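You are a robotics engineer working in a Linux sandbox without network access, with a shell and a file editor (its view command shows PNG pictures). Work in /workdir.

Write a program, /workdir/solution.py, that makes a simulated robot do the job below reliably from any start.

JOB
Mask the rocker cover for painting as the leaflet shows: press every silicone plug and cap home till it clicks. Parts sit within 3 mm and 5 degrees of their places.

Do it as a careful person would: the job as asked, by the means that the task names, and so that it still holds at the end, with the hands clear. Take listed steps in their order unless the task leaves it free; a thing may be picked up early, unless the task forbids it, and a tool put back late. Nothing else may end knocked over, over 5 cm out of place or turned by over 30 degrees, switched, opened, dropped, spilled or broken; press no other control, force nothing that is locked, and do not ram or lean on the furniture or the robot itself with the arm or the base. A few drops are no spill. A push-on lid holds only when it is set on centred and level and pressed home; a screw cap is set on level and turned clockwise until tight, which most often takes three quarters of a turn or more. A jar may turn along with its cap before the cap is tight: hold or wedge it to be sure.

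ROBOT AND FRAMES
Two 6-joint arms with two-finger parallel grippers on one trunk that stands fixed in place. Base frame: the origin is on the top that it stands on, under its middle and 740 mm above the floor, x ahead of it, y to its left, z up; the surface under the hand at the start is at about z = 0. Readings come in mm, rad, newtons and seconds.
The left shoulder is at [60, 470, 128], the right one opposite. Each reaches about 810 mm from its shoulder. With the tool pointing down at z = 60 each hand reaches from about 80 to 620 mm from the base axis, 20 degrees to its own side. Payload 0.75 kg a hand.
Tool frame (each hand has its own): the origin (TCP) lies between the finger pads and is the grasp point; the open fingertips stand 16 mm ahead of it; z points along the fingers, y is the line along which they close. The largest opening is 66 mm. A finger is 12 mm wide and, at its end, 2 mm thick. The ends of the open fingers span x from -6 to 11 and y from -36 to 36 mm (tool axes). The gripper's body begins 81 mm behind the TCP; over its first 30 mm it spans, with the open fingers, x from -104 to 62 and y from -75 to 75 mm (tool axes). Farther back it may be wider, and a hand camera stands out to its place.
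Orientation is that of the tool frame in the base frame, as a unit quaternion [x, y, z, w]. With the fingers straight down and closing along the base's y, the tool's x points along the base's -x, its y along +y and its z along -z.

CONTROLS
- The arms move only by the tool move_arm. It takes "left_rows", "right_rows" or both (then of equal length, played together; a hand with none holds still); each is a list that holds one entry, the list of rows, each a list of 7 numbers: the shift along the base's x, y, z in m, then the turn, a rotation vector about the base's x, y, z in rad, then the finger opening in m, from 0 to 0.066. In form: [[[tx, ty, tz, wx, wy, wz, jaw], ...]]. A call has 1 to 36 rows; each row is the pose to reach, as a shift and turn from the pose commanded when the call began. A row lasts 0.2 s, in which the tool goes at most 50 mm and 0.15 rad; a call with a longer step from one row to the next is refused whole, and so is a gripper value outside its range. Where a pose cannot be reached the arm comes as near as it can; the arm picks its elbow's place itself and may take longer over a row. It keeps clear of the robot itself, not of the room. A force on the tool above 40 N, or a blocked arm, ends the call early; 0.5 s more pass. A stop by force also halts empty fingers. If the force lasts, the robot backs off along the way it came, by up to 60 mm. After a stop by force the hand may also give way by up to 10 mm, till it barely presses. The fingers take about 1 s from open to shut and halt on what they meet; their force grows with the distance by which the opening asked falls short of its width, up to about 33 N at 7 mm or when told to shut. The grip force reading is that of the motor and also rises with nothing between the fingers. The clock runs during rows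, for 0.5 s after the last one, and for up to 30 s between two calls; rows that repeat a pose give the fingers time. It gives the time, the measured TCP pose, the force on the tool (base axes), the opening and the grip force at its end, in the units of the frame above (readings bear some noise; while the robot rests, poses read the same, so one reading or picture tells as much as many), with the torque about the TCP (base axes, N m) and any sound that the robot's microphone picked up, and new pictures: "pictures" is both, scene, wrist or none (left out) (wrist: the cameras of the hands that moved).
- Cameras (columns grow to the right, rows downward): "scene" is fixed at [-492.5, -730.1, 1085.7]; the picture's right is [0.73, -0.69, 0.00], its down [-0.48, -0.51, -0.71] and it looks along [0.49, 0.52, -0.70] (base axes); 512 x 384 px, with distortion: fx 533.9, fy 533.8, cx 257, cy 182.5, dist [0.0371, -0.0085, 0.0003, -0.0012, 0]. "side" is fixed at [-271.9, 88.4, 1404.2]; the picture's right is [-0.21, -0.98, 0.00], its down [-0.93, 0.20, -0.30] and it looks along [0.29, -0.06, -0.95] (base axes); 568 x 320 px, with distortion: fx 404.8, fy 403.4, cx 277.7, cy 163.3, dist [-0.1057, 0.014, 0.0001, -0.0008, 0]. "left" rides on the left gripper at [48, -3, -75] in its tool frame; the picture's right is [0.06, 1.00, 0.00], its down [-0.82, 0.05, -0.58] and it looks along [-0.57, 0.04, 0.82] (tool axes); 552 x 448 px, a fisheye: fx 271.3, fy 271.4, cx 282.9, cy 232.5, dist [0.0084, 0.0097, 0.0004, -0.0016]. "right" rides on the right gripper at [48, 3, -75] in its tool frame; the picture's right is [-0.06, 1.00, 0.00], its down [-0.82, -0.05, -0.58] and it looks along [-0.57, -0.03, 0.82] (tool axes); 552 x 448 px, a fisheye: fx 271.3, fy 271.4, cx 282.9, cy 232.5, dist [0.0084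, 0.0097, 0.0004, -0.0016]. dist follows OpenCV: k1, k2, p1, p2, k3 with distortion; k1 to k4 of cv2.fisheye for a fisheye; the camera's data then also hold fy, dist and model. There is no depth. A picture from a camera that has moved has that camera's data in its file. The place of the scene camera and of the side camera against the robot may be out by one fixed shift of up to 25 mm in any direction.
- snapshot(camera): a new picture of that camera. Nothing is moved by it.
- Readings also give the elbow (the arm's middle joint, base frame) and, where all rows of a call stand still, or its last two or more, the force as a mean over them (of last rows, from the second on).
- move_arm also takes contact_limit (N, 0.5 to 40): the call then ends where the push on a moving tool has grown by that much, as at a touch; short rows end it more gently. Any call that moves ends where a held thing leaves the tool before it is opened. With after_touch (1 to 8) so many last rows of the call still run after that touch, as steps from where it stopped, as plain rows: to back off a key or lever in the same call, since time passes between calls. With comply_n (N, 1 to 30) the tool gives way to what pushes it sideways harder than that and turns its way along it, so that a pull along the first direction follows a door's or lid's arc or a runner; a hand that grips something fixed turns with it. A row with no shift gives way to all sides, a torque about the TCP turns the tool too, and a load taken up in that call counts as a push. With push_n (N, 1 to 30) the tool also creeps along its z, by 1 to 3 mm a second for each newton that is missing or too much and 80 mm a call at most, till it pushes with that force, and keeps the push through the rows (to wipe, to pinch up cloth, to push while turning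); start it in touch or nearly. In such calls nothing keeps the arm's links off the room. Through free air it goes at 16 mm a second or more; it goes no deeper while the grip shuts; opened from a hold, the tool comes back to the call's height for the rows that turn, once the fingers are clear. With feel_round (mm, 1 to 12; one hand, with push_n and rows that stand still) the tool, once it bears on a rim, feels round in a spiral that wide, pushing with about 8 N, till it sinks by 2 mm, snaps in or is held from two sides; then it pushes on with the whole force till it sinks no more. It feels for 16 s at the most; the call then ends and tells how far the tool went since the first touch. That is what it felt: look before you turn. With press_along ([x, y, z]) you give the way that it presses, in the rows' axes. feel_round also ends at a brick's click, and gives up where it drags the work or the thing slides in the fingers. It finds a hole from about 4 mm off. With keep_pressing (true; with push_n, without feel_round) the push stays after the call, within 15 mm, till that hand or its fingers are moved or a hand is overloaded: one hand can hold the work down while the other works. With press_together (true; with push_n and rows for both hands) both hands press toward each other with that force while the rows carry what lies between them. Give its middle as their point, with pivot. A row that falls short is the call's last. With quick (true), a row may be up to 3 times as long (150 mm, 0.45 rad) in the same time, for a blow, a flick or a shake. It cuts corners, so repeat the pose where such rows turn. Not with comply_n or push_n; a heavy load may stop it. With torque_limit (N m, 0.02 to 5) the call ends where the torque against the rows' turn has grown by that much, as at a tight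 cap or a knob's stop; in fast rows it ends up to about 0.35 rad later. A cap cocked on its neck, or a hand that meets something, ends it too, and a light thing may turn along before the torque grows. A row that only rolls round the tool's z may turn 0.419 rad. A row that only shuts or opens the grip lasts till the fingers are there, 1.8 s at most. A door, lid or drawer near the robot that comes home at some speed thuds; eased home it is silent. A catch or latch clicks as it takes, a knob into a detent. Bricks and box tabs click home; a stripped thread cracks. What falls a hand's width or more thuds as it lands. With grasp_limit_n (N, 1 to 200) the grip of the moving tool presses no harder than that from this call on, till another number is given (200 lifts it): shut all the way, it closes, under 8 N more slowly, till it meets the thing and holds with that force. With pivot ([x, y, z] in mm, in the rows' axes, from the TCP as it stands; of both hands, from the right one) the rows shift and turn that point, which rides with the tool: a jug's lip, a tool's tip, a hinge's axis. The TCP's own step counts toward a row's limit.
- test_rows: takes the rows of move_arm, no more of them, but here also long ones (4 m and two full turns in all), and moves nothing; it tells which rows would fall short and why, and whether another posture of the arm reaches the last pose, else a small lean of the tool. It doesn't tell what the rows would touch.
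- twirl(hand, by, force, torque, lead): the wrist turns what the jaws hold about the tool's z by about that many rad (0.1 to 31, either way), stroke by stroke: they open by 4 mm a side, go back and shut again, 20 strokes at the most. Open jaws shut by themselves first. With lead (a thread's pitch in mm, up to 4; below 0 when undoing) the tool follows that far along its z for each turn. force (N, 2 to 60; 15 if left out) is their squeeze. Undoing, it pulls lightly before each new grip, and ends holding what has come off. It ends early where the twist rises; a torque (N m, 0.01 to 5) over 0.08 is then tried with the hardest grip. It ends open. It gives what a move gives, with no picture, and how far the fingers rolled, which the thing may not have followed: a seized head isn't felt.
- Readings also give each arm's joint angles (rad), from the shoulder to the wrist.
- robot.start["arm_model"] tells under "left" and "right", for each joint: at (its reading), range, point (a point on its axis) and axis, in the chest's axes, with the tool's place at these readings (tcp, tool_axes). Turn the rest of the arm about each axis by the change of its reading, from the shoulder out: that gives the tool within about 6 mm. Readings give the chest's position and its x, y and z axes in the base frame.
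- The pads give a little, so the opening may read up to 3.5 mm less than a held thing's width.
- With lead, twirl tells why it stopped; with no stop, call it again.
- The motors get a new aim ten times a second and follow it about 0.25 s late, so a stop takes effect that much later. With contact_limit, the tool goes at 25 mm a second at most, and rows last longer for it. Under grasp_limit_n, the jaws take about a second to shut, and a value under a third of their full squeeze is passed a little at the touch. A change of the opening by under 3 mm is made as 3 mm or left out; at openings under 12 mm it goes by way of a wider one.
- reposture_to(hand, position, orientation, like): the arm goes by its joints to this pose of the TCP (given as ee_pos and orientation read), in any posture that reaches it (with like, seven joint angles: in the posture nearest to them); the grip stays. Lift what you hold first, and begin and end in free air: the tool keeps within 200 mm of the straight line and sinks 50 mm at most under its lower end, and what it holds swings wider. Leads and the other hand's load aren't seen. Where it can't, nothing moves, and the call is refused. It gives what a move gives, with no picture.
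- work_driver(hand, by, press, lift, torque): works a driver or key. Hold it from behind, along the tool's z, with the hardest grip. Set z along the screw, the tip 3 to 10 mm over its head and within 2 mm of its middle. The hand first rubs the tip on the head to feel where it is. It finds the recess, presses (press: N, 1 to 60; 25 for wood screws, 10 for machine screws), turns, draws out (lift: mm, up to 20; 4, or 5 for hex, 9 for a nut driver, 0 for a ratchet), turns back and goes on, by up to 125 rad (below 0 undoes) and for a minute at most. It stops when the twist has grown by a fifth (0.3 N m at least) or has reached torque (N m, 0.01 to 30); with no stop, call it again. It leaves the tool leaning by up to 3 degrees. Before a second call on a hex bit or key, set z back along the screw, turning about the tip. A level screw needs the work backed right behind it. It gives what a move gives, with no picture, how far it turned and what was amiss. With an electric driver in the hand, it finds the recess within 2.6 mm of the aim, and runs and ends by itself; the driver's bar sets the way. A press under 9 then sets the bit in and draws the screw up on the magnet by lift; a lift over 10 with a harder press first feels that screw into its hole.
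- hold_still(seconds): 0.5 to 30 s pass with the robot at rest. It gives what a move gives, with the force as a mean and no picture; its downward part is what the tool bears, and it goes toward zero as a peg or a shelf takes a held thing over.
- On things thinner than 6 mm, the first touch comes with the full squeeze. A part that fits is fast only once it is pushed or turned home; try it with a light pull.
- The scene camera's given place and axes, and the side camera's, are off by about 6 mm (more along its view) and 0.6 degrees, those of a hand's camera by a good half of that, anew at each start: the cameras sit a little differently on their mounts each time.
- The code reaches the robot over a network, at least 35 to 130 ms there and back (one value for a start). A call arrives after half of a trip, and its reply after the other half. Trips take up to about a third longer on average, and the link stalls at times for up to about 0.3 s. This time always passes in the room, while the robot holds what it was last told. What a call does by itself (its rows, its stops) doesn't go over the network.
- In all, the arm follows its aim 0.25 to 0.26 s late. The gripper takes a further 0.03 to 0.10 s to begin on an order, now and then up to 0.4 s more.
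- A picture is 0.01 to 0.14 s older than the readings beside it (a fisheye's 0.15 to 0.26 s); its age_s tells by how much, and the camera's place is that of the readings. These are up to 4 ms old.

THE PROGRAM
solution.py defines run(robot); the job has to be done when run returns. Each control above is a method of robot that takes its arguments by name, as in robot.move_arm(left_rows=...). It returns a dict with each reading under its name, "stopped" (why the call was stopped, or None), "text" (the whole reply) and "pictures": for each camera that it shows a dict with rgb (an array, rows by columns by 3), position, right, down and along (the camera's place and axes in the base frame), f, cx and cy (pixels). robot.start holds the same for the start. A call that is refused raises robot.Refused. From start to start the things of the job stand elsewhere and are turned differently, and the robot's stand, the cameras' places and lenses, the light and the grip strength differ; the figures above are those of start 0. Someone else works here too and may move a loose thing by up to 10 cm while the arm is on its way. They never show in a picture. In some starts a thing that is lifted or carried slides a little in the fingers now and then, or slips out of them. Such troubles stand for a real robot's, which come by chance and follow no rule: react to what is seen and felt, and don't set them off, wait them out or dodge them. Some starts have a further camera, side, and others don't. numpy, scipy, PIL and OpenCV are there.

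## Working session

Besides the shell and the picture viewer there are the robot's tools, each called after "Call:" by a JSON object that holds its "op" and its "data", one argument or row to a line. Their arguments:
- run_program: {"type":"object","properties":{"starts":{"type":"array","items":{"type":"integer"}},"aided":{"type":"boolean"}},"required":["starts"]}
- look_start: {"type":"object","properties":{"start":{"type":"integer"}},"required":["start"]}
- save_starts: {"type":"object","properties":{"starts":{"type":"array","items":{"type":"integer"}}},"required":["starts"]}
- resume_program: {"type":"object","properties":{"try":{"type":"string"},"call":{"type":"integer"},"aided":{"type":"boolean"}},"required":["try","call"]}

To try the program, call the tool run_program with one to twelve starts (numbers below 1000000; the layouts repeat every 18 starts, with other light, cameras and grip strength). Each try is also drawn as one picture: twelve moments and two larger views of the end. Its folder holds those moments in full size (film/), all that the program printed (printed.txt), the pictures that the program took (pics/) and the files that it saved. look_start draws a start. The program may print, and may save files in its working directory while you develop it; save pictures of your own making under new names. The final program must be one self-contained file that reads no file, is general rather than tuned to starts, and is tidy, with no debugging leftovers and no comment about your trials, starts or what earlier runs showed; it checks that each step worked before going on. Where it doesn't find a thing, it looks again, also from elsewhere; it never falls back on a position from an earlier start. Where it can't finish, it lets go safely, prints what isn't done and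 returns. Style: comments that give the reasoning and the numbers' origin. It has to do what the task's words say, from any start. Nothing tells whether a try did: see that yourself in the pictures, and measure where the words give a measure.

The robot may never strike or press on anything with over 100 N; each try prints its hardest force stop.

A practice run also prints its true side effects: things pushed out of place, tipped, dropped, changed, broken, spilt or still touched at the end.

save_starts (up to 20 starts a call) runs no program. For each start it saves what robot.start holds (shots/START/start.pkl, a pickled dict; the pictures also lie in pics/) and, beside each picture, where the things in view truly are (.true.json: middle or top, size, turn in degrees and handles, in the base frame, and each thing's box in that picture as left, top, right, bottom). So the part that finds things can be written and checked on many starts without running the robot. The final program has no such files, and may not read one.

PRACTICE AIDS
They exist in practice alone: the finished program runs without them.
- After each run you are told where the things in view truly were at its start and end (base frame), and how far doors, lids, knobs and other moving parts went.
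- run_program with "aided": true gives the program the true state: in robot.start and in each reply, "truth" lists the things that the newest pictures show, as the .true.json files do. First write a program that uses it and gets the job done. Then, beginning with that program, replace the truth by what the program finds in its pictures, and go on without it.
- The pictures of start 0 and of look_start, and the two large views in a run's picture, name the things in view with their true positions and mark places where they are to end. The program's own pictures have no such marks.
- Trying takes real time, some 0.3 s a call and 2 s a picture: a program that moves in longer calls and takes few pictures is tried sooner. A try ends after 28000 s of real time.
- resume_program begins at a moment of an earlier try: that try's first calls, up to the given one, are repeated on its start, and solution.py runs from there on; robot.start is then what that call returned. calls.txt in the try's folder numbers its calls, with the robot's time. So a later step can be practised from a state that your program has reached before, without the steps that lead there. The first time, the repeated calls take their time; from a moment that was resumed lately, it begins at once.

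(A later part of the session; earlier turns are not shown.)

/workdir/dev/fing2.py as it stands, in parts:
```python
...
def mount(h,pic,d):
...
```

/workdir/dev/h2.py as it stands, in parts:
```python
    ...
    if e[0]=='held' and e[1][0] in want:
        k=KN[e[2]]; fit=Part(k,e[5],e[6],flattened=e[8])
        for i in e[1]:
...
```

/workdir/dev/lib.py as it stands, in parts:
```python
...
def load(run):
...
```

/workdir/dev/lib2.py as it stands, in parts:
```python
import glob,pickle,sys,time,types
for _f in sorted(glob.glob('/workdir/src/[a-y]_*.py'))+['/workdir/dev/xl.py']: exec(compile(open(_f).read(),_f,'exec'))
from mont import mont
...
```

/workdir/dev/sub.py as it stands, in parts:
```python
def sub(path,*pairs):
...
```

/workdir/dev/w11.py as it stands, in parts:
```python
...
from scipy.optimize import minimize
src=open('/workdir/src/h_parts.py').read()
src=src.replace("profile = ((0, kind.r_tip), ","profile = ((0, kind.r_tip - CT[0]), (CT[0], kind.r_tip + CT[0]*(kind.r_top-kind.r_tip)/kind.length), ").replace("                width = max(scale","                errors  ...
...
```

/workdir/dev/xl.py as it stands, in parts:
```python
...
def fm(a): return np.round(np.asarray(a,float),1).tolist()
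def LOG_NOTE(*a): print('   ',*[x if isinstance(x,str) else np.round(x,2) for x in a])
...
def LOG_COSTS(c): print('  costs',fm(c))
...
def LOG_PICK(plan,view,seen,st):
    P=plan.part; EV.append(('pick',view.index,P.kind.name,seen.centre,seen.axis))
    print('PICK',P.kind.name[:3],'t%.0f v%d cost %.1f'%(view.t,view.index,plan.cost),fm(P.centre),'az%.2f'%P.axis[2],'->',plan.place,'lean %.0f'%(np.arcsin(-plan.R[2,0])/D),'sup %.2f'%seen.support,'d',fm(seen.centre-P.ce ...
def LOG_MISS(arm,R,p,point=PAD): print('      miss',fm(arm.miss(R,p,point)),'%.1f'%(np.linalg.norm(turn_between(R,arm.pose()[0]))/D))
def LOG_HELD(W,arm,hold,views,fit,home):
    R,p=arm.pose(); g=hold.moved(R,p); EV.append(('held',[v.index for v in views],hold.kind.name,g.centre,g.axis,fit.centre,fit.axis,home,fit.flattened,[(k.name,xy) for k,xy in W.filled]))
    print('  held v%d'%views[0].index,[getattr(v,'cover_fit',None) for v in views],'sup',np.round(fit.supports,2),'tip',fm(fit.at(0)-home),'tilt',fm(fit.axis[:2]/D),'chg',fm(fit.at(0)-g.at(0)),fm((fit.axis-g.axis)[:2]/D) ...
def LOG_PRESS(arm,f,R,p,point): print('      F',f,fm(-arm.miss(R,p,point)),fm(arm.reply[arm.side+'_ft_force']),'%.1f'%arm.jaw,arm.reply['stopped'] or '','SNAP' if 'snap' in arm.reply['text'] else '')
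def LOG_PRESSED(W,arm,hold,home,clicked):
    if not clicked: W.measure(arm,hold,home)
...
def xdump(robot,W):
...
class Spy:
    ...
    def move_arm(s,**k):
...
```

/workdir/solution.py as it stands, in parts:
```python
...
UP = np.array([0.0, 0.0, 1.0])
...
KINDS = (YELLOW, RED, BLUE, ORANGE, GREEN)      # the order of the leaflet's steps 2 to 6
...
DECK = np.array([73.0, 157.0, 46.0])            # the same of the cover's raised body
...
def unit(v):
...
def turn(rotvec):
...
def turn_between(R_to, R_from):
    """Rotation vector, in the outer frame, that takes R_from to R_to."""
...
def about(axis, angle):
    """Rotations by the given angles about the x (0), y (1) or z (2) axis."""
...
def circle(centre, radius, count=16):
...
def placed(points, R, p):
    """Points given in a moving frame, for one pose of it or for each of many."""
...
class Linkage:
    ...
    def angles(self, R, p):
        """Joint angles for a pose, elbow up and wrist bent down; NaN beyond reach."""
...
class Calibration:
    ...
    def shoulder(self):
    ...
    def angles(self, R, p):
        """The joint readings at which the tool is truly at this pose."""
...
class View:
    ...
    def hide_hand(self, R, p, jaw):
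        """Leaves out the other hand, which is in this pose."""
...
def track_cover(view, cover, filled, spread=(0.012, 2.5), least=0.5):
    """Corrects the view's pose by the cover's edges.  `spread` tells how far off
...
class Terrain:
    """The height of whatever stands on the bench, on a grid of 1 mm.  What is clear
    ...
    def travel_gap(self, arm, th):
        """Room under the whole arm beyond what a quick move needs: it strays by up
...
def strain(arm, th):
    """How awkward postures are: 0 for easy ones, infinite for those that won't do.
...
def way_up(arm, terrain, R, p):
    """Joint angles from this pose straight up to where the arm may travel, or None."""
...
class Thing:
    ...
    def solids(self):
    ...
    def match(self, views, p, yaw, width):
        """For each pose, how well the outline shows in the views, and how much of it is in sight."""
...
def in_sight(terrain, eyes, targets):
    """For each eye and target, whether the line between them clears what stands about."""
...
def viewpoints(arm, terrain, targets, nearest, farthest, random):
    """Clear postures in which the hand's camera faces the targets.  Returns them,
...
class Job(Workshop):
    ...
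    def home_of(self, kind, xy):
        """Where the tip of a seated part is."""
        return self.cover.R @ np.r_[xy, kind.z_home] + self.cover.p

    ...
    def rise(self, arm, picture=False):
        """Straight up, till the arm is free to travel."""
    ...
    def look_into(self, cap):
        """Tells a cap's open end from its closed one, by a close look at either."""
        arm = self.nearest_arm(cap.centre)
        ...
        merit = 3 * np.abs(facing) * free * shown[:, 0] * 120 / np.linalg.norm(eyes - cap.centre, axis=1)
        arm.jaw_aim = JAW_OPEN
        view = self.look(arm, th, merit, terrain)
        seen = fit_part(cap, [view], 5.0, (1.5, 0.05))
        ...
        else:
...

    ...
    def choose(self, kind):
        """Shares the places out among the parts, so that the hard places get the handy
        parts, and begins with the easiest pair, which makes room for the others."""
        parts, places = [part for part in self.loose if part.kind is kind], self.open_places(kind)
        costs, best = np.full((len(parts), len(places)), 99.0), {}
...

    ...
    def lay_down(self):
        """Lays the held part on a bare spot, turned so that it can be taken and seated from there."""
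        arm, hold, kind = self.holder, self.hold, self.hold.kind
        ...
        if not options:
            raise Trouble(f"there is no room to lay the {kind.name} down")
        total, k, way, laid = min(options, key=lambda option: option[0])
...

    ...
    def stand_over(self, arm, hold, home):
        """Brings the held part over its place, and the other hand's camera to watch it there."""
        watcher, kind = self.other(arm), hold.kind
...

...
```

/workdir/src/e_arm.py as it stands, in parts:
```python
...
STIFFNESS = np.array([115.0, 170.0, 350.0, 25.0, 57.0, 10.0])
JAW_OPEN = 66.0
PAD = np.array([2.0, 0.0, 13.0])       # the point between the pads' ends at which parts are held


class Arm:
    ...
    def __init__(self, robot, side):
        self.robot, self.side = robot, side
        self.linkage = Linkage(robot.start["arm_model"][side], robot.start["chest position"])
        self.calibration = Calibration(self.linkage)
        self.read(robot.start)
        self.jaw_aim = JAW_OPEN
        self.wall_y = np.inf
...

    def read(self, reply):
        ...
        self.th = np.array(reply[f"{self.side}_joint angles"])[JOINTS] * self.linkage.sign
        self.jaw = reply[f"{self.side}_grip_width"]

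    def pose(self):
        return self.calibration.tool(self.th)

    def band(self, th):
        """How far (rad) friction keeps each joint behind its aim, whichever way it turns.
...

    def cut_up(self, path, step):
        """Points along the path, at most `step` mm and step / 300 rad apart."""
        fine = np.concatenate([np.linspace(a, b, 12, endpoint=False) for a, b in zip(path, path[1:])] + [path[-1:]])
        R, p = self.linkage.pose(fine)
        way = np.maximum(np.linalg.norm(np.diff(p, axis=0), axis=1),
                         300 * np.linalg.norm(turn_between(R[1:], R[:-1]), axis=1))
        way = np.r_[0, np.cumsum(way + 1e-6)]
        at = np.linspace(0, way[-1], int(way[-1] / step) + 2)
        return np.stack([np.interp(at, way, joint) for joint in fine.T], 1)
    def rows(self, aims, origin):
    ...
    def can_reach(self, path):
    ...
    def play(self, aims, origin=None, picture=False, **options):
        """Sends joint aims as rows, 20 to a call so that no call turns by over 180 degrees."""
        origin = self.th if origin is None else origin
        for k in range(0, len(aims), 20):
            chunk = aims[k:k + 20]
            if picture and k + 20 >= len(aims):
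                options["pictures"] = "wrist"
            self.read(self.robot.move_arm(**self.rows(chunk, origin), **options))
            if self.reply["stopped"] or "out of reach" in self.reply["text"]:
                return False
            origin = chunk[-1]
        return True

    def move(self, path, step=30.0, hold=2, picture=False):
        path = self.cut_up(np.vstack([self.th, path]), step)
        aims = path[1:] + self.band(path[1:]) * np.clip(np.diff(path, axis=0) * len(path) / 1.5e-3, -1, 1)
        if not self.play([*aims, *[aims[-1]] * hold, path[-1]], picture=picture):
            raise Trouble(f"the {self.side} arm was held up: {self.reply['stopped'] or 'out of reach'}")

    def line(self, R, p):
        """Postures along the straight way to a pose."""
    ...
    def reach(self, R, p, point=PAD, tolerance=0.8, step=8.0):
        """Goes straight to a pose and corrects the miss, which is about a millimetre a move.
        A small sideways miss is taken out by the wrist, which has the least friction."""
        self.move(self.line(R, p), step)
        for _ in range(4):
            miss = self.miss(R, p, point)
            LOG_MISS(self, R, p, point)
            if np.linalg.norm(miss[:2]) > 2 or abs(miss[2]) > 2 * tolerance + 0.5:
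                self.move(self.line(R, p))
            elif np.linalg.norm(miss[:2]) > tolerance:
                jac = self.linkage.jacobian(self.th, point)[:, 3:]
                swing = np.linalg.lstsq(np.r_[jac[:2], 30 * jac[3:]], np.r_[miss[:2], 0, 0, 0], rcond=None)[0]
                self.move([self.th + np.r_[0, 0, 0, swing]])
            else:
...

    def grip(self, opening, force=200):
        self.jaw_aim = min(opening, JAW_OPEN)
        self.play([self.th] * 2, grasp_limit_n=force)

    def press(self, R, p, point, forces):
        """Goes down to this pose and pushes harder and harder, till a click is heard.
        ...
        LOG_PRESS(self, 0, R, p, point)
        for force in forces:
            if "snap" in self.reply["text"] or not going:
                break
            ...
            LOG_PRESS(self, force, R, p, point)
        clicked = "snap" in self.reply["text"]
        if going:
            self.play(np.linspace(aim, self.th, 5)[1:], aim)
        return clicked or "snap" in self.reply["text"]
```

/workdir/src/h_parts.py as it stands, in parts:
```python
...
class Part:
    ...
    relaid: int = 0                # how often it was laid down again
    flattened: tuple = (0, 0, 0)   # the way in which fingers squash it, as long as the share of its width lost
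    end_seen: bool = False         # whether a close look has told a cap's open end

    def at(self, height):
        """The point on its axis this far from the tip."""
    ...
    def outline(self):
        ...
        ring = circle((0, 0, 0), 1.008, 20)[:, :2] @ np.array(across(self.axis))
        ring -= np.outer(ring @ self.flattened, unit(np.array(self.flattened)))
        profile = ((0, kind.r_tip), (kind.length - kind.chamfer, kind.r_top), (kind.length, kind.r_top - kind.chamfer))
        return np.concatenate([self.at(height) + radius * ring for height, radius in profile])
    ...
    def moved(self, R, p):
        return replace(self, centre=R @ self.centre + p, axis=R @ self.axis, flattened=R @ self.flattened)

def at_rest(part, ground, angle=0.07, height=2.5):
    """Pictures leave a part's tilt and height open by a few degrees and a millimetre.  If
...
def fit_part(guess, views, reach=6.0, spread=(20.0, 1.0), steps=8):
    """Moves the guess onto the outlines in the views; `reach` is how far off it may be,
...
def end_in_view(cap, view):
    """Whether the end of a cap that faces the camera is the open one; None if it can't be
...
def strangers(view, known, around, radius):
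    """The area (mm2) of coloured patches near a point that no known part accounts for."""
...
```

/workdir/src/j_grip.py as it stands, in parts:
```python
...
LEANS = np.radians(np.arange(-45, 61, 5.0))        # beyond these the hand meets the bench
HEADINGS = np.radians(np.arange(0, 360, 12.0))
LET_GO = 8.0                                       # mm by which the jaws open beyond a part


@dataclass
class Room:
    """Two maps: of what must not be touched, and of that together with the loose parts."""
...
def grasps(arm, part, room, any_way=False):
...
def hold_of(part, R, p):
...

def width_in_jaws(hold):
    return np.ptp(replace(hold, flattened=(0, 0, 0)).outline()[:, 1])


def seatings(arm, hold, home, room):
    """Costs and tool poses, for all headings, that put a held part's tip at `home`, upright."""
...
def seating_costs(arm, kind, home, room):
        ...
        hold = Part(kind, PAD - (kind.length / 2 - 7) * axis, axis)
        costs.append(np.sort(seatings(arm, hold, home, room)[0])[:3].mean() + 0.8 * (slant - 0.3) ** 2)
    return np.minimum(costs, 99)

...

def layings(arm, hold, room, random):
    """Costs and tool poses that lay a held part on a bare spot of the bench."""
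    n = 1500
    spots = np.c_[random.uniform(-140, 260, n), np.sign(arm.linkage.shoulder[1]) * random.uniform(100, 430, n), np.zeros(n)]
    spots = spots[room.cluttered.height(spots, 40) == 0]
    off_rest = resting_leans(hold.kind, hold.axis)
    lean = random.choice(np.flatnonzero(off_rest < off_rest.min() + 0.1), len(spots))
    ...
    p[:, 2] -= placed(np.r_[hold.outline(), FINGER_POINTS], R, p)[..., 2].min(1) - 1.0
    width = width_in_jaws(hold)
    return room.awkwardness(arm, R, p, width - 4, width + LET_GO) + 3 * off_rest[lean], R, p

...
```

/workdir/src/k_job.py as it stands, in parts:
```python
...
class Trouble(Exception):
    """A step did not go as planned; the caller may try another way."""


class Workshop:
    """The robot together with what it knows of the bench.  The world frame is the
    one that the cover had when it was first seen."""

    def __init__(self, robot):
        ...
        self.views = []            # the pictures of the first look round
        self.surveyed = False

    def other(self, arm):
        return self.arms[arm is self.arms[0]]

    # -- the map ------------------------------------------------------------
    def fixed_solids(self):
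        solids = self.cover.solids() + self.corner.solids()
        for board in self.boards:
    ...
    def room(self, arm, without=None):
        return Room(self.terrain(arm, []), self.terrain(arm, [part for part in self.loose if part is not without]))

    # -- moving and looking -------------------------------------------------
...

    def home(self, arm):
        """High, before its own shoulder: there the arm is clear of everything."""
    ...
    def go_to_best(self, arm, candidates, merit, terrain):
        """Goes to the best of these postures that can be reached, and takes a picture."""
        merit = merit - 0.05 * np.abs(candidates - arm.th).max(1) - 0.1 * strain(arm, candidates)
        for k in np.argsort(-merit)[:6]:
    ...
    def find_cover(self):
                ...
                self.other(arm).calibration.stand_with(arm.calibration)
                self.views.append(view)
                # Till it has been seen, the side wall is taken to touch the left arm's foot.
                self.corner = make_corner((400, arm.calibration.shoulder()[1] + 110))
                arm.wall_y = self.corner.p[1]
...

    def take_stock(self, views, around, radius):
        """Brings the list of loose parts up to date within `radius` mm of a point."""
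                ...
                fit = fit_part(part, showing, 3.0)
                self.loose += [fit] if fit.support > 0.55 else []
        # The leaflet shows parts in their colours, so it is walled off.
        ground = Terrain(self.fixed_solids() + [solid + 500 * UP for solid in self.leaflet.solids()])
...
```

```bash
cd /workdir; cp -r src src_v2; grep -h -o -i "[^.]*snap[^.]*" runs/020_start22/calls.txt | sort | uniq -c | head -3; python3 - <<'EOF'
import pickle
P=pickle.load(open('/workdir/runs/024_start22/log.pkl','rb'))
for k,o in P['moves']:
    if 'snap' in o['text']: print([l for l in o['text'].split('\n') if 'snap' in l], list(o.keys()))
EOF
cat > src/l_job.py <<'EOF'


@dataclass
class Plan:
    """How an arm is to take a part that is meant for a place.  If `taker` is set, the part
    cannot be seated from that hold and is first laid down so that this arm can take it."""
    cost: float
    arm: Arm
    part: Part
    place: tuple
    taker: Arm
    R: np.ndarray
    p: np.ndarray
    jaw: float


class Job(Workshop):
    def __init__(self, robot):
        super().__init__(robot)
        self.plan = None           # the plan that is being followed
        self.hold = None           # its part, in the tool's frame, while that is in the fingers
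        self.upset = False         # whether a step has broken off

    def open_places(self, kind):
        return [xy for xy in kind.places if (kind, xy) not in self.filled]

    def home_of(self, kind, xy):
        """Where the tip of a seated part is."""
        return self.cover.R @ np.r_[xy, kind.z_home] + self.cover.p

    def at_hand(self, kind):
        """The loose parts of a kind, without those that have defeated every try."""
        return [part for part in self.loose if part.kind is kind and part.failures < 6]

    # -- finding parts again ------------------------------------------------
    def look_round(self, around, radius, count):
        arm = self.nearest_arm(around)
        self.park(self.other(arm))
        cells = np.r_[around[:2], 15.0] + np.concatenate([circle((0, 0, 0), r * radius, 10) for r in (0.15, 0.5, 0.85)])
        cells[:, 2] += np.minimum(Terrain(self.cover.solids()).height(cells), DECK[2])
        views = self.survey(arm, cells, count, 130 + 0.4 * radius, 200 + 0.4 * radius)
        LOG_BOARDS(self, views)
        self.take_stock(views, around, radius)

    def search(self, kind):
        """Looks for a part of this kind: where one went missing, and then all over the bench."""
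        spots = [(x, y, 0) for x in (-70, 110) for y in (-390, -210, 0, 210, 390)] + [(260, -330, 0), (260, 330, 0)]
        last = self.missed_at.get(kind, self.boards[kind.cap].p)
        for spot in [last, *sorted(np.array(spots, float), key=lambda spot: np.linalg.norm(spot - last))]:
            LOG_NOTE("search", spot)
            try:
                self.look_round(spot, 140, 5)
            except Trouble:
                self.rise(self.nearest_arm(spot))
            if self.at_hand(kind):
                return
        raise Defeat(f"no {kind.name} is to be found")

    def look_into(self, cap):
        """Tells a cap's open end from its closed one, by a close look at either."""
        arm = self.nearest_arm(cap.centre)
        self.park(self.other(arm))
        terrain, screens = self.terrain(arm), self.terrain(arm, [part for part in self.loose if part is not cap])
        th, eyes, shown = viewpoints(arm, terrain, cap.centre[None], 105, 170, self.random)
        facing = unit(eyes - cap.centre) @ cap.axis
        free = np.where(facing > 0, *(in_sight(screens, eyes, cap.at(h)[None])[:, 0] for h in (cap.kind.length, 0)))
        merit = 3 * np.abs(facing) * free * shown[:, 0] * 120 / np.linalg.norm(eyes - cap.centre, axis=1)
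        view = self.look(arm, th, merit, terrain)
        seen = fit_part(cap, [view], 5.0, (2.0, 0.1))
        is_open = end_in_view(seen, view) if seen.support > 0.5 else None
        if is_open is None:
            self.give_over(arm, cap, arm.th)
        else:
            cap.end_seen = True
            if is_open == (cap.axis @ (view.p - cap.centre) > 0):
                cap.axis = -cap.axis

    def give_over(self, arm, part, th):
        """A part was not as expected: has another look, and will try another posture."""
        LOG_NOTE("give over")
        part.failures += 1
        arm.setbacks.append(th)
        self.rise(arm)
        self.look_round(part.centre, 120, 4)

    # -- taking a part ------------------------------------------------------
    def plans(self, arm, part, tables):
        """For each place, this arm's best way to get the part there."""
        room = self.room(arm, without=part)
        cost, R, p, jaw, slant = grasps(arm, part, room)
        # Laying it down and taking it again costs as much as three tight spots.
        detour = 3 + 2 * part.relaid + 3 * resting_leans(part.kind, part.axis @ R).min(1)
        for xy, table in tables.items():
            onward = {taker: table[taker].min() + HANDOVER * (taker is not arm) for taker in self.arms}
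            taker = min(onward, key=onward.get)
            direct, indirect = cost_at(slant, table[arm]), detour + onward[taker]
            total = cost + np.minimum(direct, indirect) + part.failures
            for k in np.argsort(total)[:8]:
                if total[k] < 50 and way_up(arm, room.cluttered, R[k], p[k]) is not None:
                    yield Plan(total[k], arm, part, xy, None if direct[k] < indirect[k] else taker, R[k], p[k], jaw[k])
                    break

    def choose(self, kind):
        """Shares the places out among the parts, so that the hard places get the handy
        parts, and begins with the easiest pair, which makes room for the others.
        A part that has been left on the cover comes first."""
        parts, places = self.at_hand(kind), self.open_places(kind)
        rooms = {arm: self.room(arm) for arm in self.arms}
        tables = {xy: {arm: seating_costs(arm, kind, self.home_of(kind, xy), rooms[arm]) for arm in self.arms} for xy in places}
        costs, best = np.full((len(parts), len(places)), 99.0), {}
        for (i, part), arm in itertools.product(enumerate(parts), self.arms):
            if np.linalg.norm(part.centre - arm.calibration.shoulder()) < REACH:
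                for plan in self.plans(arm, part, tables):
                    pair = i, places.index(plan.place)
                    if plan.cost < costs[pair]:
                        costs[pair], best[pair] = plan.cost, plan
        LOG_COSTS(costs)
        pairs = ([pair for pair in best if parts[pair[0]].centre[2] > DECK[2]]
                 or [pair for pair in zip(*linear_sum_assignment(costs)) if pair in best])
        return best[min(pairs, key=lambda pair: costs[pair])] if pairs else None

    def pick(self, plan):
        arm, part = plan.arm, plan.part
        self.park(self.other(arm))
        terrain = self.terrain(arm)
        way = way_up(arm, terrain, plan.R, plan.p)
        if way is None:
            return self.give_over(arm, part, arm.calibration.angles(plan.R, plan.p))
        arm.jaw_aim = JAW_OPEN
        self.travel(arm, way[-1], terrain, picture=True)
        # This view counts as exact: the part is wanted where this arm, errors and all, finds it.
        view = self.view(arm)
        view.covariance = np.zeros((6, 6))
        seen = fit_part(part, [view], 5.0, (1.5, 0.07))
        others = [other for other in [*self.loose, *self.filled.values()] if other is not part]
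        intruding = strangers(view, others + [seen], part.centre, 60)
        LOG_PICK(plan, view, seen, intruding)
        LOG_BOARDS(self, [view])
        if seen.support < 0.45 or np.linalg.norm(seen.centre - part.centre) > 5 or intruding > 60 * (1 + part.failures):
            return self.give_over(arm, part, way[0])
        swing = about(2, np.cross(part.axis, seen.axis)[2])
        R, p = swing @ plan.R, seen.centre + swing @ (plan.p - part.centre)
        arm.jaw_aim = plan.jaw
        arm.move(arm.line(R, p + 10 * (len(way) - 1) * UP))
        if not (arm.can_reach(arm.line(R, p)) and arm.reach(R, p + (part.kind.r_top + 10) * UP)
                and arm.reach(R, p, tolerance=1.2, step=4.0)):
            return self.give_over(arm, part, way[0])
        arm.grip(0, GENTLE_GRIP if part.kind.cap else FULL_GRIP)
        hold = hold_of(seen, *arm.pose())
        hold.centre[1] = 0                 # the fingers have centred it
        LOG_NOTE("jaw", arm.jaw, plan.jaw)
        if not 0.55 * (plan.jaw - 9) < arm.jaw < plan.jaw - 2:
            arm.grip(plan.jaw)
            return self.give_over(arm, part, way[0])
        self.loose.remove(part)
        self.plan, self.hold = plan, hold
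        self.rise(arm)

    def lay_down(self):
        """Lays the held part on a bare spot, turned so that it can be taken and seated from there."""
        arm, taker, hold, kind = self.plan.arm, self.plan.taker, self.hold, self.hold.kind
        self.park(self.other(arm))
        room, takers_room = self.room(arm), self.room(taker)
        table = seating_costs(taker, kind, self.home_of(kind, self.plan.place), takers_room)
        cost, R, p = layings(arm, taker, hold, room, self.random)
        options = []
        for k in np.argsort(cost)[:30 if taker is arm else 90]:
            way = way_up(arm, room.cluttered, R[k], p[k]) if np.isfinite(cost[k]) else None
            if way is not None:
                laid = at_rest(hold.moved(R[k], p[k]), room.firm, 0.4, 12)
                again, *_, slant = grasps(taker, laid, takers_room)
                onward = (again + np.minimum(cost_at(slant, table), 5 + table.min())).min()
                options.append((cost[k] + min(onward, 20), k, way, laid))
        if not options:
            self.plan.taker = arm
            raise Trouble(f"there is no room to lay the {kind.name} down")
        total, k, way, laid = min(options, key=lambda option: option[0])
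        LOG_NOTE("lay", taker.side, cost[k], total, laid.centre, laid.axis)
        self.travel(arm, way[-1], room.cluttered)
        for height in (30, 8, 0):
            arm.move(arm.line(R[k], p[k] + height * UP), step=8)
        self.let_go(replace(laid, relaid=laid.relaid + 1))

    def let_go(self, part):
        """Opens the fingers, leaving the part about there, and sees how it has come to rest."""
        arm = self.plan.arm
        arm.grip(arm.jaw + LET_GO + 2)
        self.hold = None
        self.loose.append(part)
        self.rise(arm)
        self.look_round(part.centre, 50, 3)

    # -- seating it ---------------------------------------------------------
    def stand_over(self, arm, hold, home):
        """Brings the held part over its place, and the other hand's camera to watch it there."""
        watcher, kind = self.other(arm), hold.kind
        room = self.room(arm)
        screens = Terrain(self.fixed_solids() + [part.outline() for part in self.filled.values()])
        cost, R, p = seatings(arm, hold, home, room)
        mouth = home + (kind.z_mouth - kind.z_home + 3) * UP
        options = []
        for k in np.argsort(cost)[[0, 1, 2, 4, 7, 11, 16]]:
            way = way_up(arm, room.cluttered, R[k], p[k]) if cost[k] < min(cost.min() + 1.5, 7) else None
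            if way is not None:
                terrain = self.terrain(watcher, postures=[way[0], way[-1]])
                over = p[k] + mouth - home
                th, merit = watch_postures(watcher, terrain, screens, R[k], over, mouth,
                                           over + R[k] @ arm.calibration.mount[1], self.random)
                options.append((cost[k] - np.max(merit - 0.1 * strain(watcher, th), initial=-9), k, way, terrain, th, merit))
        if not options:
            return False
        total, k, way, terrain, th, merit = min(options, key=lambda option: option[0])
        LOG_NOTE("over", arm.side, cost[k], merit.max(initial=0), np.degrees([np.arctan2(-hold.axis[0], -hold.axis[2]), HEADINGS[k]]), way[0][2])
        self.park(watcher)
        self.travel(arm, way[-1], room.cluttered, picture=True)
        self.go_to_best(watcher, th, merit, terrain)
        return True

    def measure(self, arm, hold):
        """The held part as both hands' cameras see it, with their poses taken from the cover itself.
        Put into the tool's frame by the joint readings, it takes up whatever error these still have."""
        R, p = arm.pose()
        views = [self.view(arm), self.view(self.other(arm))]
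        views[1].hide_hand(R, p, arm.jaw)
        tracked = [track_cover(view, self.cover, self.filled, least=0.35) is not None for view in views]
        # The fingers hide too much of it to tell its tilt well, so that is held to what it
        # was, unless another fits much better: then the part has slipped.
        best = fit_part(hold.moved(R, p), views, 6.0, (4.0, 0.02))
        for slip in (0, 0.35, -0.35, 0.7, -0.7) if best.support < 0.55 else ():
            guess = hold.moved(about(1, slip), PAD - about(1, slip) @ PAD).moved(R, p)
            fit = fit_part(guess, views, 8.0, (8.0, 0.15))
            best = fit if fit.support > best.support + 0.12 else best
        LOG_HELD(self, arm, hold, views, best, self.home_of(hold.kind, self.plan.place))
        if not any(tracked) or best.support < 0.3:
            self.cover.found = False
            self.other(arm).setbacks.append(self.other(arm).th)
            raise Trouble(f"the {hold.kind.name} and its place are not to be seen together")
        return hold_of(best, R, p)

    def start_in(self, arm, home):
        """Lines the held part up and lowers it some way into its bore or over its pin.
        These take it from 2 mm off; a try that stops on the rim is made again."""
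        depth = self.hold.kind.z_mouth - self.hold.kind.z_home
        for attempt in range(12):
            hold = self.hold = self.measure(arm, self.hold)
            (R, p), tip = arm.pose(), hold.at(0)
            off, tilt = R @ tip + p - home, np.cross(R @ hold.axis, UP)
            if np.linalg.norm(tilt) > 0.15:        # it has slipped: the hand must stand otherwise
                return False
            if np.linalg.norm(off[:2]) < 0.8 + 0.07 * attempt and off[2] < depth + 7 and np.linalg.norm(tilt) < 0.05:
                way = arm.line(R, home - R @ tip + (depth - 10) * UP)
                arm.move(way, step=2.5)
                LOG_PRESS(arm, -1, R, home - R @ tip, tip)
                if -arm.miss(R, home - R @ tip, tip)[2] < depth - 4:
                    return True
                arm.play([arm.th], way[-1])
                arm.move(arm.line(R, arm.pose()[1] + 5 * UP))
            else:
                R = turn(tilt) @ R if np.linalg.norm(tilt) > 0.025 else R
                gap = 3.5 if np.linalg.norm(off[:2]) < 6 else 12
                arm.reach(R, home - R @ tip + (depth + gap) * UP, tip, tolerance=0.6)
        arm.setbacks.append(arm.th)
        return False

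    def seat(self):
        arm, kind, xy = self.plan.arm, self.hold.kind, self.plan.place
        home = self.home_of(kind, xy)
        self.hold.tries += 1
        if self.hold.tries % 4 == 0 or not self.stand_over(arm, self.hold, home):
            self.plan.taker = arm
            return
        if not self.start_in(arm, home):
            return self.rise(arm)
        R, tip = arm.pose()[0], self.hold.at(0)
        arm.clicked = False
        if kind.cap:                       # once the pin fills it, a cap can be gripped hard
            arm.move(arm.line(R, home - R @ tip + UP), step=2.5)
            arm.grip(0)
        arm.press(R, home - R @ tip, tip)
        LOG_NOTE("CLICK" if arm.clicked else "NOCLICK", kind.name, xy)
        if not arm.clicked:
            arm.setbacks.append(arm.th)
            return self.let_go(self.hold.moved(*arm.pose()))
        self.filled[kind, xy] = Part(kind, home + kind.length / 2 * UP, UP)
        self.hold = None
        arm.grip(2 * kind.r_top + LET_GO)
        self.rise(arm)
        self.park(self.other(arm))

    # -- the whole of it ----------------------------------------------------
    def recover(self):
        """Gets the hands clear after a step has broken off, and notes a part that has fallen."""
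        if self.hold is not None and not self.plan.arm.holding():
            fallen, self.hold = self.hold.moved(*self.plan.arm.pose()), None
            self.missed_at[fallen.kind] = fallen.centre
            self.to_check.append(fallen.centre)
            LOG_NOTE("FALLEN", fallen.centre)
        for arm in self.arms:
            self.rise(arm)
        if not self.cover.found:
            self.find_cover_again(self.other(self.plan.arm))

    def step(self, kind):
        if self.upset or (self.hold is not None and not self.plan.arm.holding()):
            self.recover()
            self.upset = False
        elif self.hold is not None:
            self.lay_down() if self.plan.taker else self.seat()
        elif self.to_check:
            self.look_round(self.to_check.pop(), 130, 5)
        elif not self.at_hand(kind):
            self.search(kind)
        elif kind.cap and not all(cap.end_seen for cap in self.at_hand(kind)):
            self.look_into(next(cap for cap in self.at_hand(kind) if not cap.end_seen))
        elif plan := self.choose(kind):
            self.pick(plan)
        else:
            for part in self.at_hand(kind):
                part.failures += 2
                self.to_check.append(part.centre)

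    def fill(self, kind):
        for _ in range(15 * len(kind.places) + 15):
            if not self.open_places(kind):
                return
            try:
                self.step(kind)
            except Trouble as trouble:
                print(f"Trying again: {trouble}.")
                self.upset = True
        raise Defeat(f"a {kind.name} would not go home")
EOF
cd dev; python3 - <<'EOF'
from sub import sub
sub('src/k_job.py',
('''may try another way."""
''','''may try another way."""


class Defeat(Exception):
    """The job cannot be finished."""
'''),
("""        self.surveyed = False

""","""        self.surveyed = False
        self.missed_at = {}        # for each kind, where a part of it was last seen and then not
        self.to_check = []         # spots at which things may have changed

"""),
("""        return self.arms[arm is self.arms[0]]
""","""        return self.arms[arm is self.arms[0]]

    def nearest_arm(self, point):
        return min(self.arms, key=lambda arm: np.linalg.norm(arm.calibration.shoulder() - point))
"""),
("""        return Room(self.terrain(arm, []), self.terrain(arm, [part for part in self.loose if part is not without]))
""","""        \"\"\"The maps for planning, with the other arm out of the way.\"\"\"
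        parked = [self.other(arm).linkage.angles(*self.home(self.other(arm)))]
        clutter = [part for part in self.loose if part is not without]
        return Room(self.terrain(arm, [], parked), self.terrain(arm, clutter, parked))
"""),
("""    def home(self, arm):""","""    def rise(self, arm):
        \"\"\"Straight up, till the arm is free to travel.\"\"\"
        terrain = self.terrain(arm)
        for _ in range(3):
            if terrain.travel_gap(arm, arm.th) > -4:
                return
            R, p = arm.pose()
            way = way_up(arm, terrain, R, p)
            if way is None:
                return arm.move(arm.line(R, p + np.clip(130 - p[2], 0, 80) * UP), step=12)
            arm.move(way, step=12)

    def home(self, arm):"""),
("""        merit = merit - 0.05""","""        arm.jaw_aim = JAW_OPEN
        merit = merit - 0.05"""),
("""                self.loose += [fit] if fit.support > 0.55 else []
""","""                if fit.support > 0.55:
                    self.loose.append(fit)
                else:
                    self.missed_at[part.kind] = part.centre
"""),
("""    def take_stock(""","""    def find_cover_again(self, arm):
        \"\"\"Looks for the cover within the 10 cm by which it may have been moved.\"\"\"
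        R, p = self.cover.R, self.cover.p
        outline = placed(self.cover.edges[:, :3] * [1.4, 1.2, 1], R, p) + 50 * UP
        self.cover.locate(self.survey(arm, outline, 3, 220, 300), (110, 110), 0.5)
        self.cover.found = True
        swing = self.cover.R @ R.T
        self.filled = {place: part.moved(swing, self.cover.p - swing @ p) for place, part in self.filled.items()}
        LOG_NOTE("cover", self.cover.p, self.cover.yaw, self.cover.quality)

    def take_stock("""),
("""                self.views.append(view)
                # Till""","""                self.views.append(view)
                self.cover.found = True
                # Till"""))
sub('src/h_parts.py',
("""    flattened: tuple = (0, 0, 0)   # the way in which fingers squash it, as long as the share of its width lost
""","""    tries: int = 0                 # how often it was brought to a place
"""),
("""        ring -= np.outer(ring @ self.flattened, unit(np.array(self.flattened)))
""",""),(", flattened=R @ self.flattened",""))
sub('src/j_grip.py',
("""def width_in_jaws(hold):
    return np.ptp(replace(hold, flattened=(0, 0, 0)).outline()[:, 1])


""",""),
("    width = width_in_jaws(hold)\n","    width = np.ptp(hold.outline()[:, 1])\n"),
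("np.radians(np.arange(0, 360, 12.0))","np.radians(np.arange(0, 360, 8.0))"),
("beyond a part\n","""beyond a part
REACH = 720.0                                      # from the shoulder to the bench, with the hand leaning
HANDOVER = 2.0                                     # the cost of laying a part down for the other arm
"""),
("""        costs.append(np.sort(seatings(arm, hold, home, room)[0])[:3].mean() + 0.8 * (slant - 0.3) ** 2)
""","""        best = np.sort(seatings(arm, hold, home, room)[0])[:4]
        costs.append(np.minimum(best, best[0] + 1.5).mean() + 0.8 * (slant - 0.3) ** 2)
"""),
("""def layings(arm, hold, room, random):
    \"\"\"Costs and tool poses that lay a held part on a bare spot of the bench.\"\"\"
    n = 1500
    spots = np.c_[random.uniform(-140, 260, n), np.sign(arm.linkage.shoulder[1]) * random.uniform(100, 430, n), np.zeros(n)]
    spots = spots[room.cluttered.height(spots, 40) == 0]
""","""def layings(arm, taker, hold, room, random):
    \"\"\"Costs and tool poses that lay a held part on a bare spot of the bench within the taker's reach.\"\"\"
    spots = random.uniform((-190, -430, 0), (260, 430, 0), (30000, 3))
    for reacher in (arm, taker):
        spots = spots[np.linalg.norm(spots - reacher.calibration.shoulder(), axis=1) < REACH - 100]
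    spots = spots[room.cluttered.height(spots, 40) == 0][:1200]
"""))
sub('src/e_arm.py',
("JAW_OPEN = 66.0\n","""JAW_OPEN = 66.0
# Limits of the squeeze in N.  The full one flattens a hollow cap so that its pin won't go in.
GENTLE_GRIP, FULL_GRIP = 6, 200
"""),
("        self.side = robot, side\n" if False else "        self.read(robot.start)\n","        self.clicked = False       # whether a part has been heard to snap home\n        self.read(robot.start)\n"),
("""        self.jaw = reply[f"{self.side}_grip_width"]
""","""        self.jaw = reply[f"{self.side}_grip_width"]
        self.clicked |= "snap" in reply["text"]

    def holding(self):
        return self.jaw_aim == 0 and self.jaw > 4 and "left the tool" not in (self.reply.get("stopped") or "")
"""),
("""        origin = self.th if origin is None else origin
""","""        origin = self.th if origin is None else origin
        aims = np.vstack([origin, aims])
        long = np.flatnonzero(self.strides(aims) > 40)       # a row may go 50 mm and 0.15 rad
        aims = np.insert(aims, long + 1, (aims[long] + aims[long + 1]) / 2, 0)[1:]
"""),
("""            self.read(self.robot.move_arm(**self.rows(chunk, origin), **options))
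""","""            try:
                self.read(self.robot.move_arm(**self.rows(chunk, origin), **options))
            except self.robot.Refused as refusal:
                raise Trouble(f"a move was refused: {refusal}")
"""),
("""    def cut_up(self, path, step):
        \"\"\"Points along the path, at most `step` mm and step / 300 rad apart.\"\"\"
""","""    def strides(self, path):
        \"\"\"The length of each step in mm, a turn counting as 300 mm a radian.\"\"\"
        R, p = self.linkage.pose(path)
        return np.maximum(np.linalg.norm(np.diff(p, axis=0), axis=1), 300 * np.linalg.norm(turn_between(R[1:], R[:-1]), axis=1))

    def cut_up(self, path, step):
        \"\"\"Points along the path, at most `step` apart.\"\"\"
"""),
("""        R, p = self.linkage.pose(fine)
        way = np.maximum(np.linalg.norm(np.diff(p, axis=0), axis=1),
                         300 * np.linalg.norm(turn_between(R[1:], R[:-1]), axis=1))
        way = np.r_[0, np.cumsum(way + 1e-6)]
""","""        way = np.r_[0, np.cumsum(self.strides(fine) + 1e-6)]
"""),
("""            raise Trouble(f"the {self.side} arm was held up""","""            if "left the tool" not in (self.reply["stopped"] or ""):
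                self.setbacks.append(path[-1])
            raise Trouble(f"the {self.side} arm was held up"""),
("""which has the least friction.\"\"\"
        self.move(self.line(R, p), step)
        for _ in range(4):
            miss = self.miss(R, p, point)
            LOG_MISS(self, R, p, point)
""","""which has the least friction.
        Returns False if something under the hand keeps it from getting there.\"\"\"
        self.move(self.line(R, p), step)
        short = 0
        for _ in range(4):
            miss = self.miss(R, p, point)
            LOG_MISS(self, R, p, point)
            short = short + 1 if miss[2] < -3 else 0
            if short == 2:
                return False
"""),
("""            else:
                return

    def grip(self, opening, force=200):""","""            else:
                break
        return True

    def grip(self, opening, force=FULL_GRIP):"""),
("def press(self, R, p, point, forces):","def press(self, R, p, point):"),
("""        for force in forces:
            if "snap" in self.reply["text"] or not going:""","""        for force in (7, 13, 19, 25):      # N, on top of what friction lets pass
            if self.clicked or not going:"""),
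("""        clicked = "snap" in self.reply["text"]
""",""),
("""        return clicked or "snap" in self.reply["text"]
""",""))
sub('dev/xl.py',("home,fit.flattened,","home,None,"),("'SNAP' if 'snap' in arm.reply['text']","'SNAP' if 'snap' in arm.reply['text']"),
("'->',plan.place,","'->',plan.place,plan.arm.side[0],plan.taker.side[0] if plan.taker else '-',"),
("def LOG_PRESSED","""def LOG_BOARDS(W,views):
    o=[]
    for b in W.boards+[W.leaflet]:
        sc,n=b.match(views,b.p[None],np.array([b.yaw]),2.0); o.append('%.0f/%d'%(sc[0],n[0]))
    print('  boards',' '.join(o))
def LOG_PRESSED"""),
(",'sd',fm(np.sqrt(np.diag(fit.covariance))[:5]*[1,1,1,57,57]))",")"))
sub('dev/h2.py',(",flattened=e[8]",""))
EOF
cat > e15.py <<'EOF'
def run(robot):
    W=Job(Spy(robot)); t0=time.time(); import sys; out=sys.stdout; sys.stdout=open('notes.txt','w',buffering=1); err=''
    try:
        W.start(); print([(p.kind.name[:3],round(p.support,2)) for p in W.loose])
        for kind in KINDS[FIRST:]: W.fill(kind)
        for A in W.arms: W.park(A)
    except Exception as e: err=repr(e); traceback.print_exc(file=sys.stdout); print(W.arms[0].reply['text'][-300:],W.arms[1].reply['text'][-300:])
    finally: xdump(robot,W)
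    sys.stdout=out; print(len(W.filled),round(time.time()-t0),err)
FIRST=0
EOF
python3 - <<'EOF'
from lib2 import *
print('ok')
EOF
./mk.sh e15; echo "FIRST=3" >> ../solution.py
```

```text
      4 0 s snapshot
      6 1 s snapshot
      4 2 s snapshot
['heard: snap'] ['stopped', 'text', 't', 'left_ee_pos', 'left_orientation', 'left_ft_force', 'left_mean force', 'left_wrist_torque', 'left_grip_width', 'left_finger_force', 'left_joint angles', 'left_elbow', 'right_ee_pos', 'right_orientation', 'right_ft_force', 'right_mean force', 'right_wrist_torque', 'right_grip_width', 'right_finger_force', 'right_joint angles', 'right_elbow', "right joints allow a turn about the tool's z of", 'chest position', 'chest axes', 'heard', 'stops so far']
ok
```

Call:
{"op": "run_program", "data": {
  "starts": [31]
}}

```text
start 31: the program ran to its end; ended at 775 s after 351 calls; force stops 0; side effects: none; picture: runs/027_start31/film.png
truly, at the start (base frame, mm): yellow filler plug middle [266.0, 358.0, 28.0], turned -90.0 degrees; red well plug middle [349.0, 334.0, 28.0], turned -15.0 degrees; red well plug middle [299.0, 228.0, 14.0], turned -120.0 degrees; red well plug middle [412.0, 364.0, 28.0], turned 26.0 degrees; blue thread plug middle [318.0, 422.0, 6.0], turned -54.0 degrees; blue thread plug middle [274.0, 407.0, 6.0], turned 124.0 degrees; blue thread plug middle [223.0, 381.0, 6.0], turned 159.0 degrees; blue thread plug middle [362.0, 231.0, 6.0], turned -61.0 degrees; orange stub cap middle [418.0, -192.0, 9.0], turned -2.0 degrees; orange stub cap middle [259.0, -259.0, 21.0], turned 93.0 degrees; green stud cap middle [441.0, -272.0, 6.0], turned 80.0 degrees; green stud cap middle [376.0, -207.0, 18.0], turned 43.0 degrees; green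 stud cap middle [335.0, -293.0, 6.0], turned -107.0 degrees; green stud cap middle [272.0, -151.0, 6.0], turned 104.0 degrees; rocker cover middle [320.0, 40.0, 34.0], turned -90.0 degrees; plug board middle [324.0, 320.0, 10.0], turned -90.0 degrees
truly, at the end (base frame, mm): yellow filler plug middle [266.0, 358.0, 28.0], turned -90.0 degrees; red well plug middle [349.0, 334.0, 28.0], turned -15.0 degrees; red well plug middle [298.0, 228.0, 14.0], turned -122.0 degrees; red well plug middle [412.0, 364.0, 28.0], turned 26.0 degrees; blue thread plug middle [318.0, 422.0, 6.0], turned -54.0 degrees; blue thread plug middle [274.0, 407.0, 6.0], turned 124.0 degrees; blue thread plug middle [223.0, 381.0, 6.0], turned 159.0 degrees; blue thread plug middle [362.0, 231.0, 6.0], turned -61.0 degrees; orange stub cap middle [367.0, -46.0, 60.0], turned -127.0 degrees; orange stub cap middle [367.0, -91.0, 60.0], turned -146.0 degrees; green stud cap middle [367.0, 84.0, 59.0], turned 9.0 degrees; green stud cap middle [370.0, 161.0, 59.0], turned -154.0 degrees; green stud cap middle [324.0, 173.0, 59.0], turned -29.0 degrees; green stud cap middle [367.0, 4.0, 59.0], turned -179.0 degrees; plug board middle [324.0, 320.0, 10.0], turned -90.0 degrees; cap board middle [322.0, -225.0, 11.0], turned -87.0 degrees
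6 408
```

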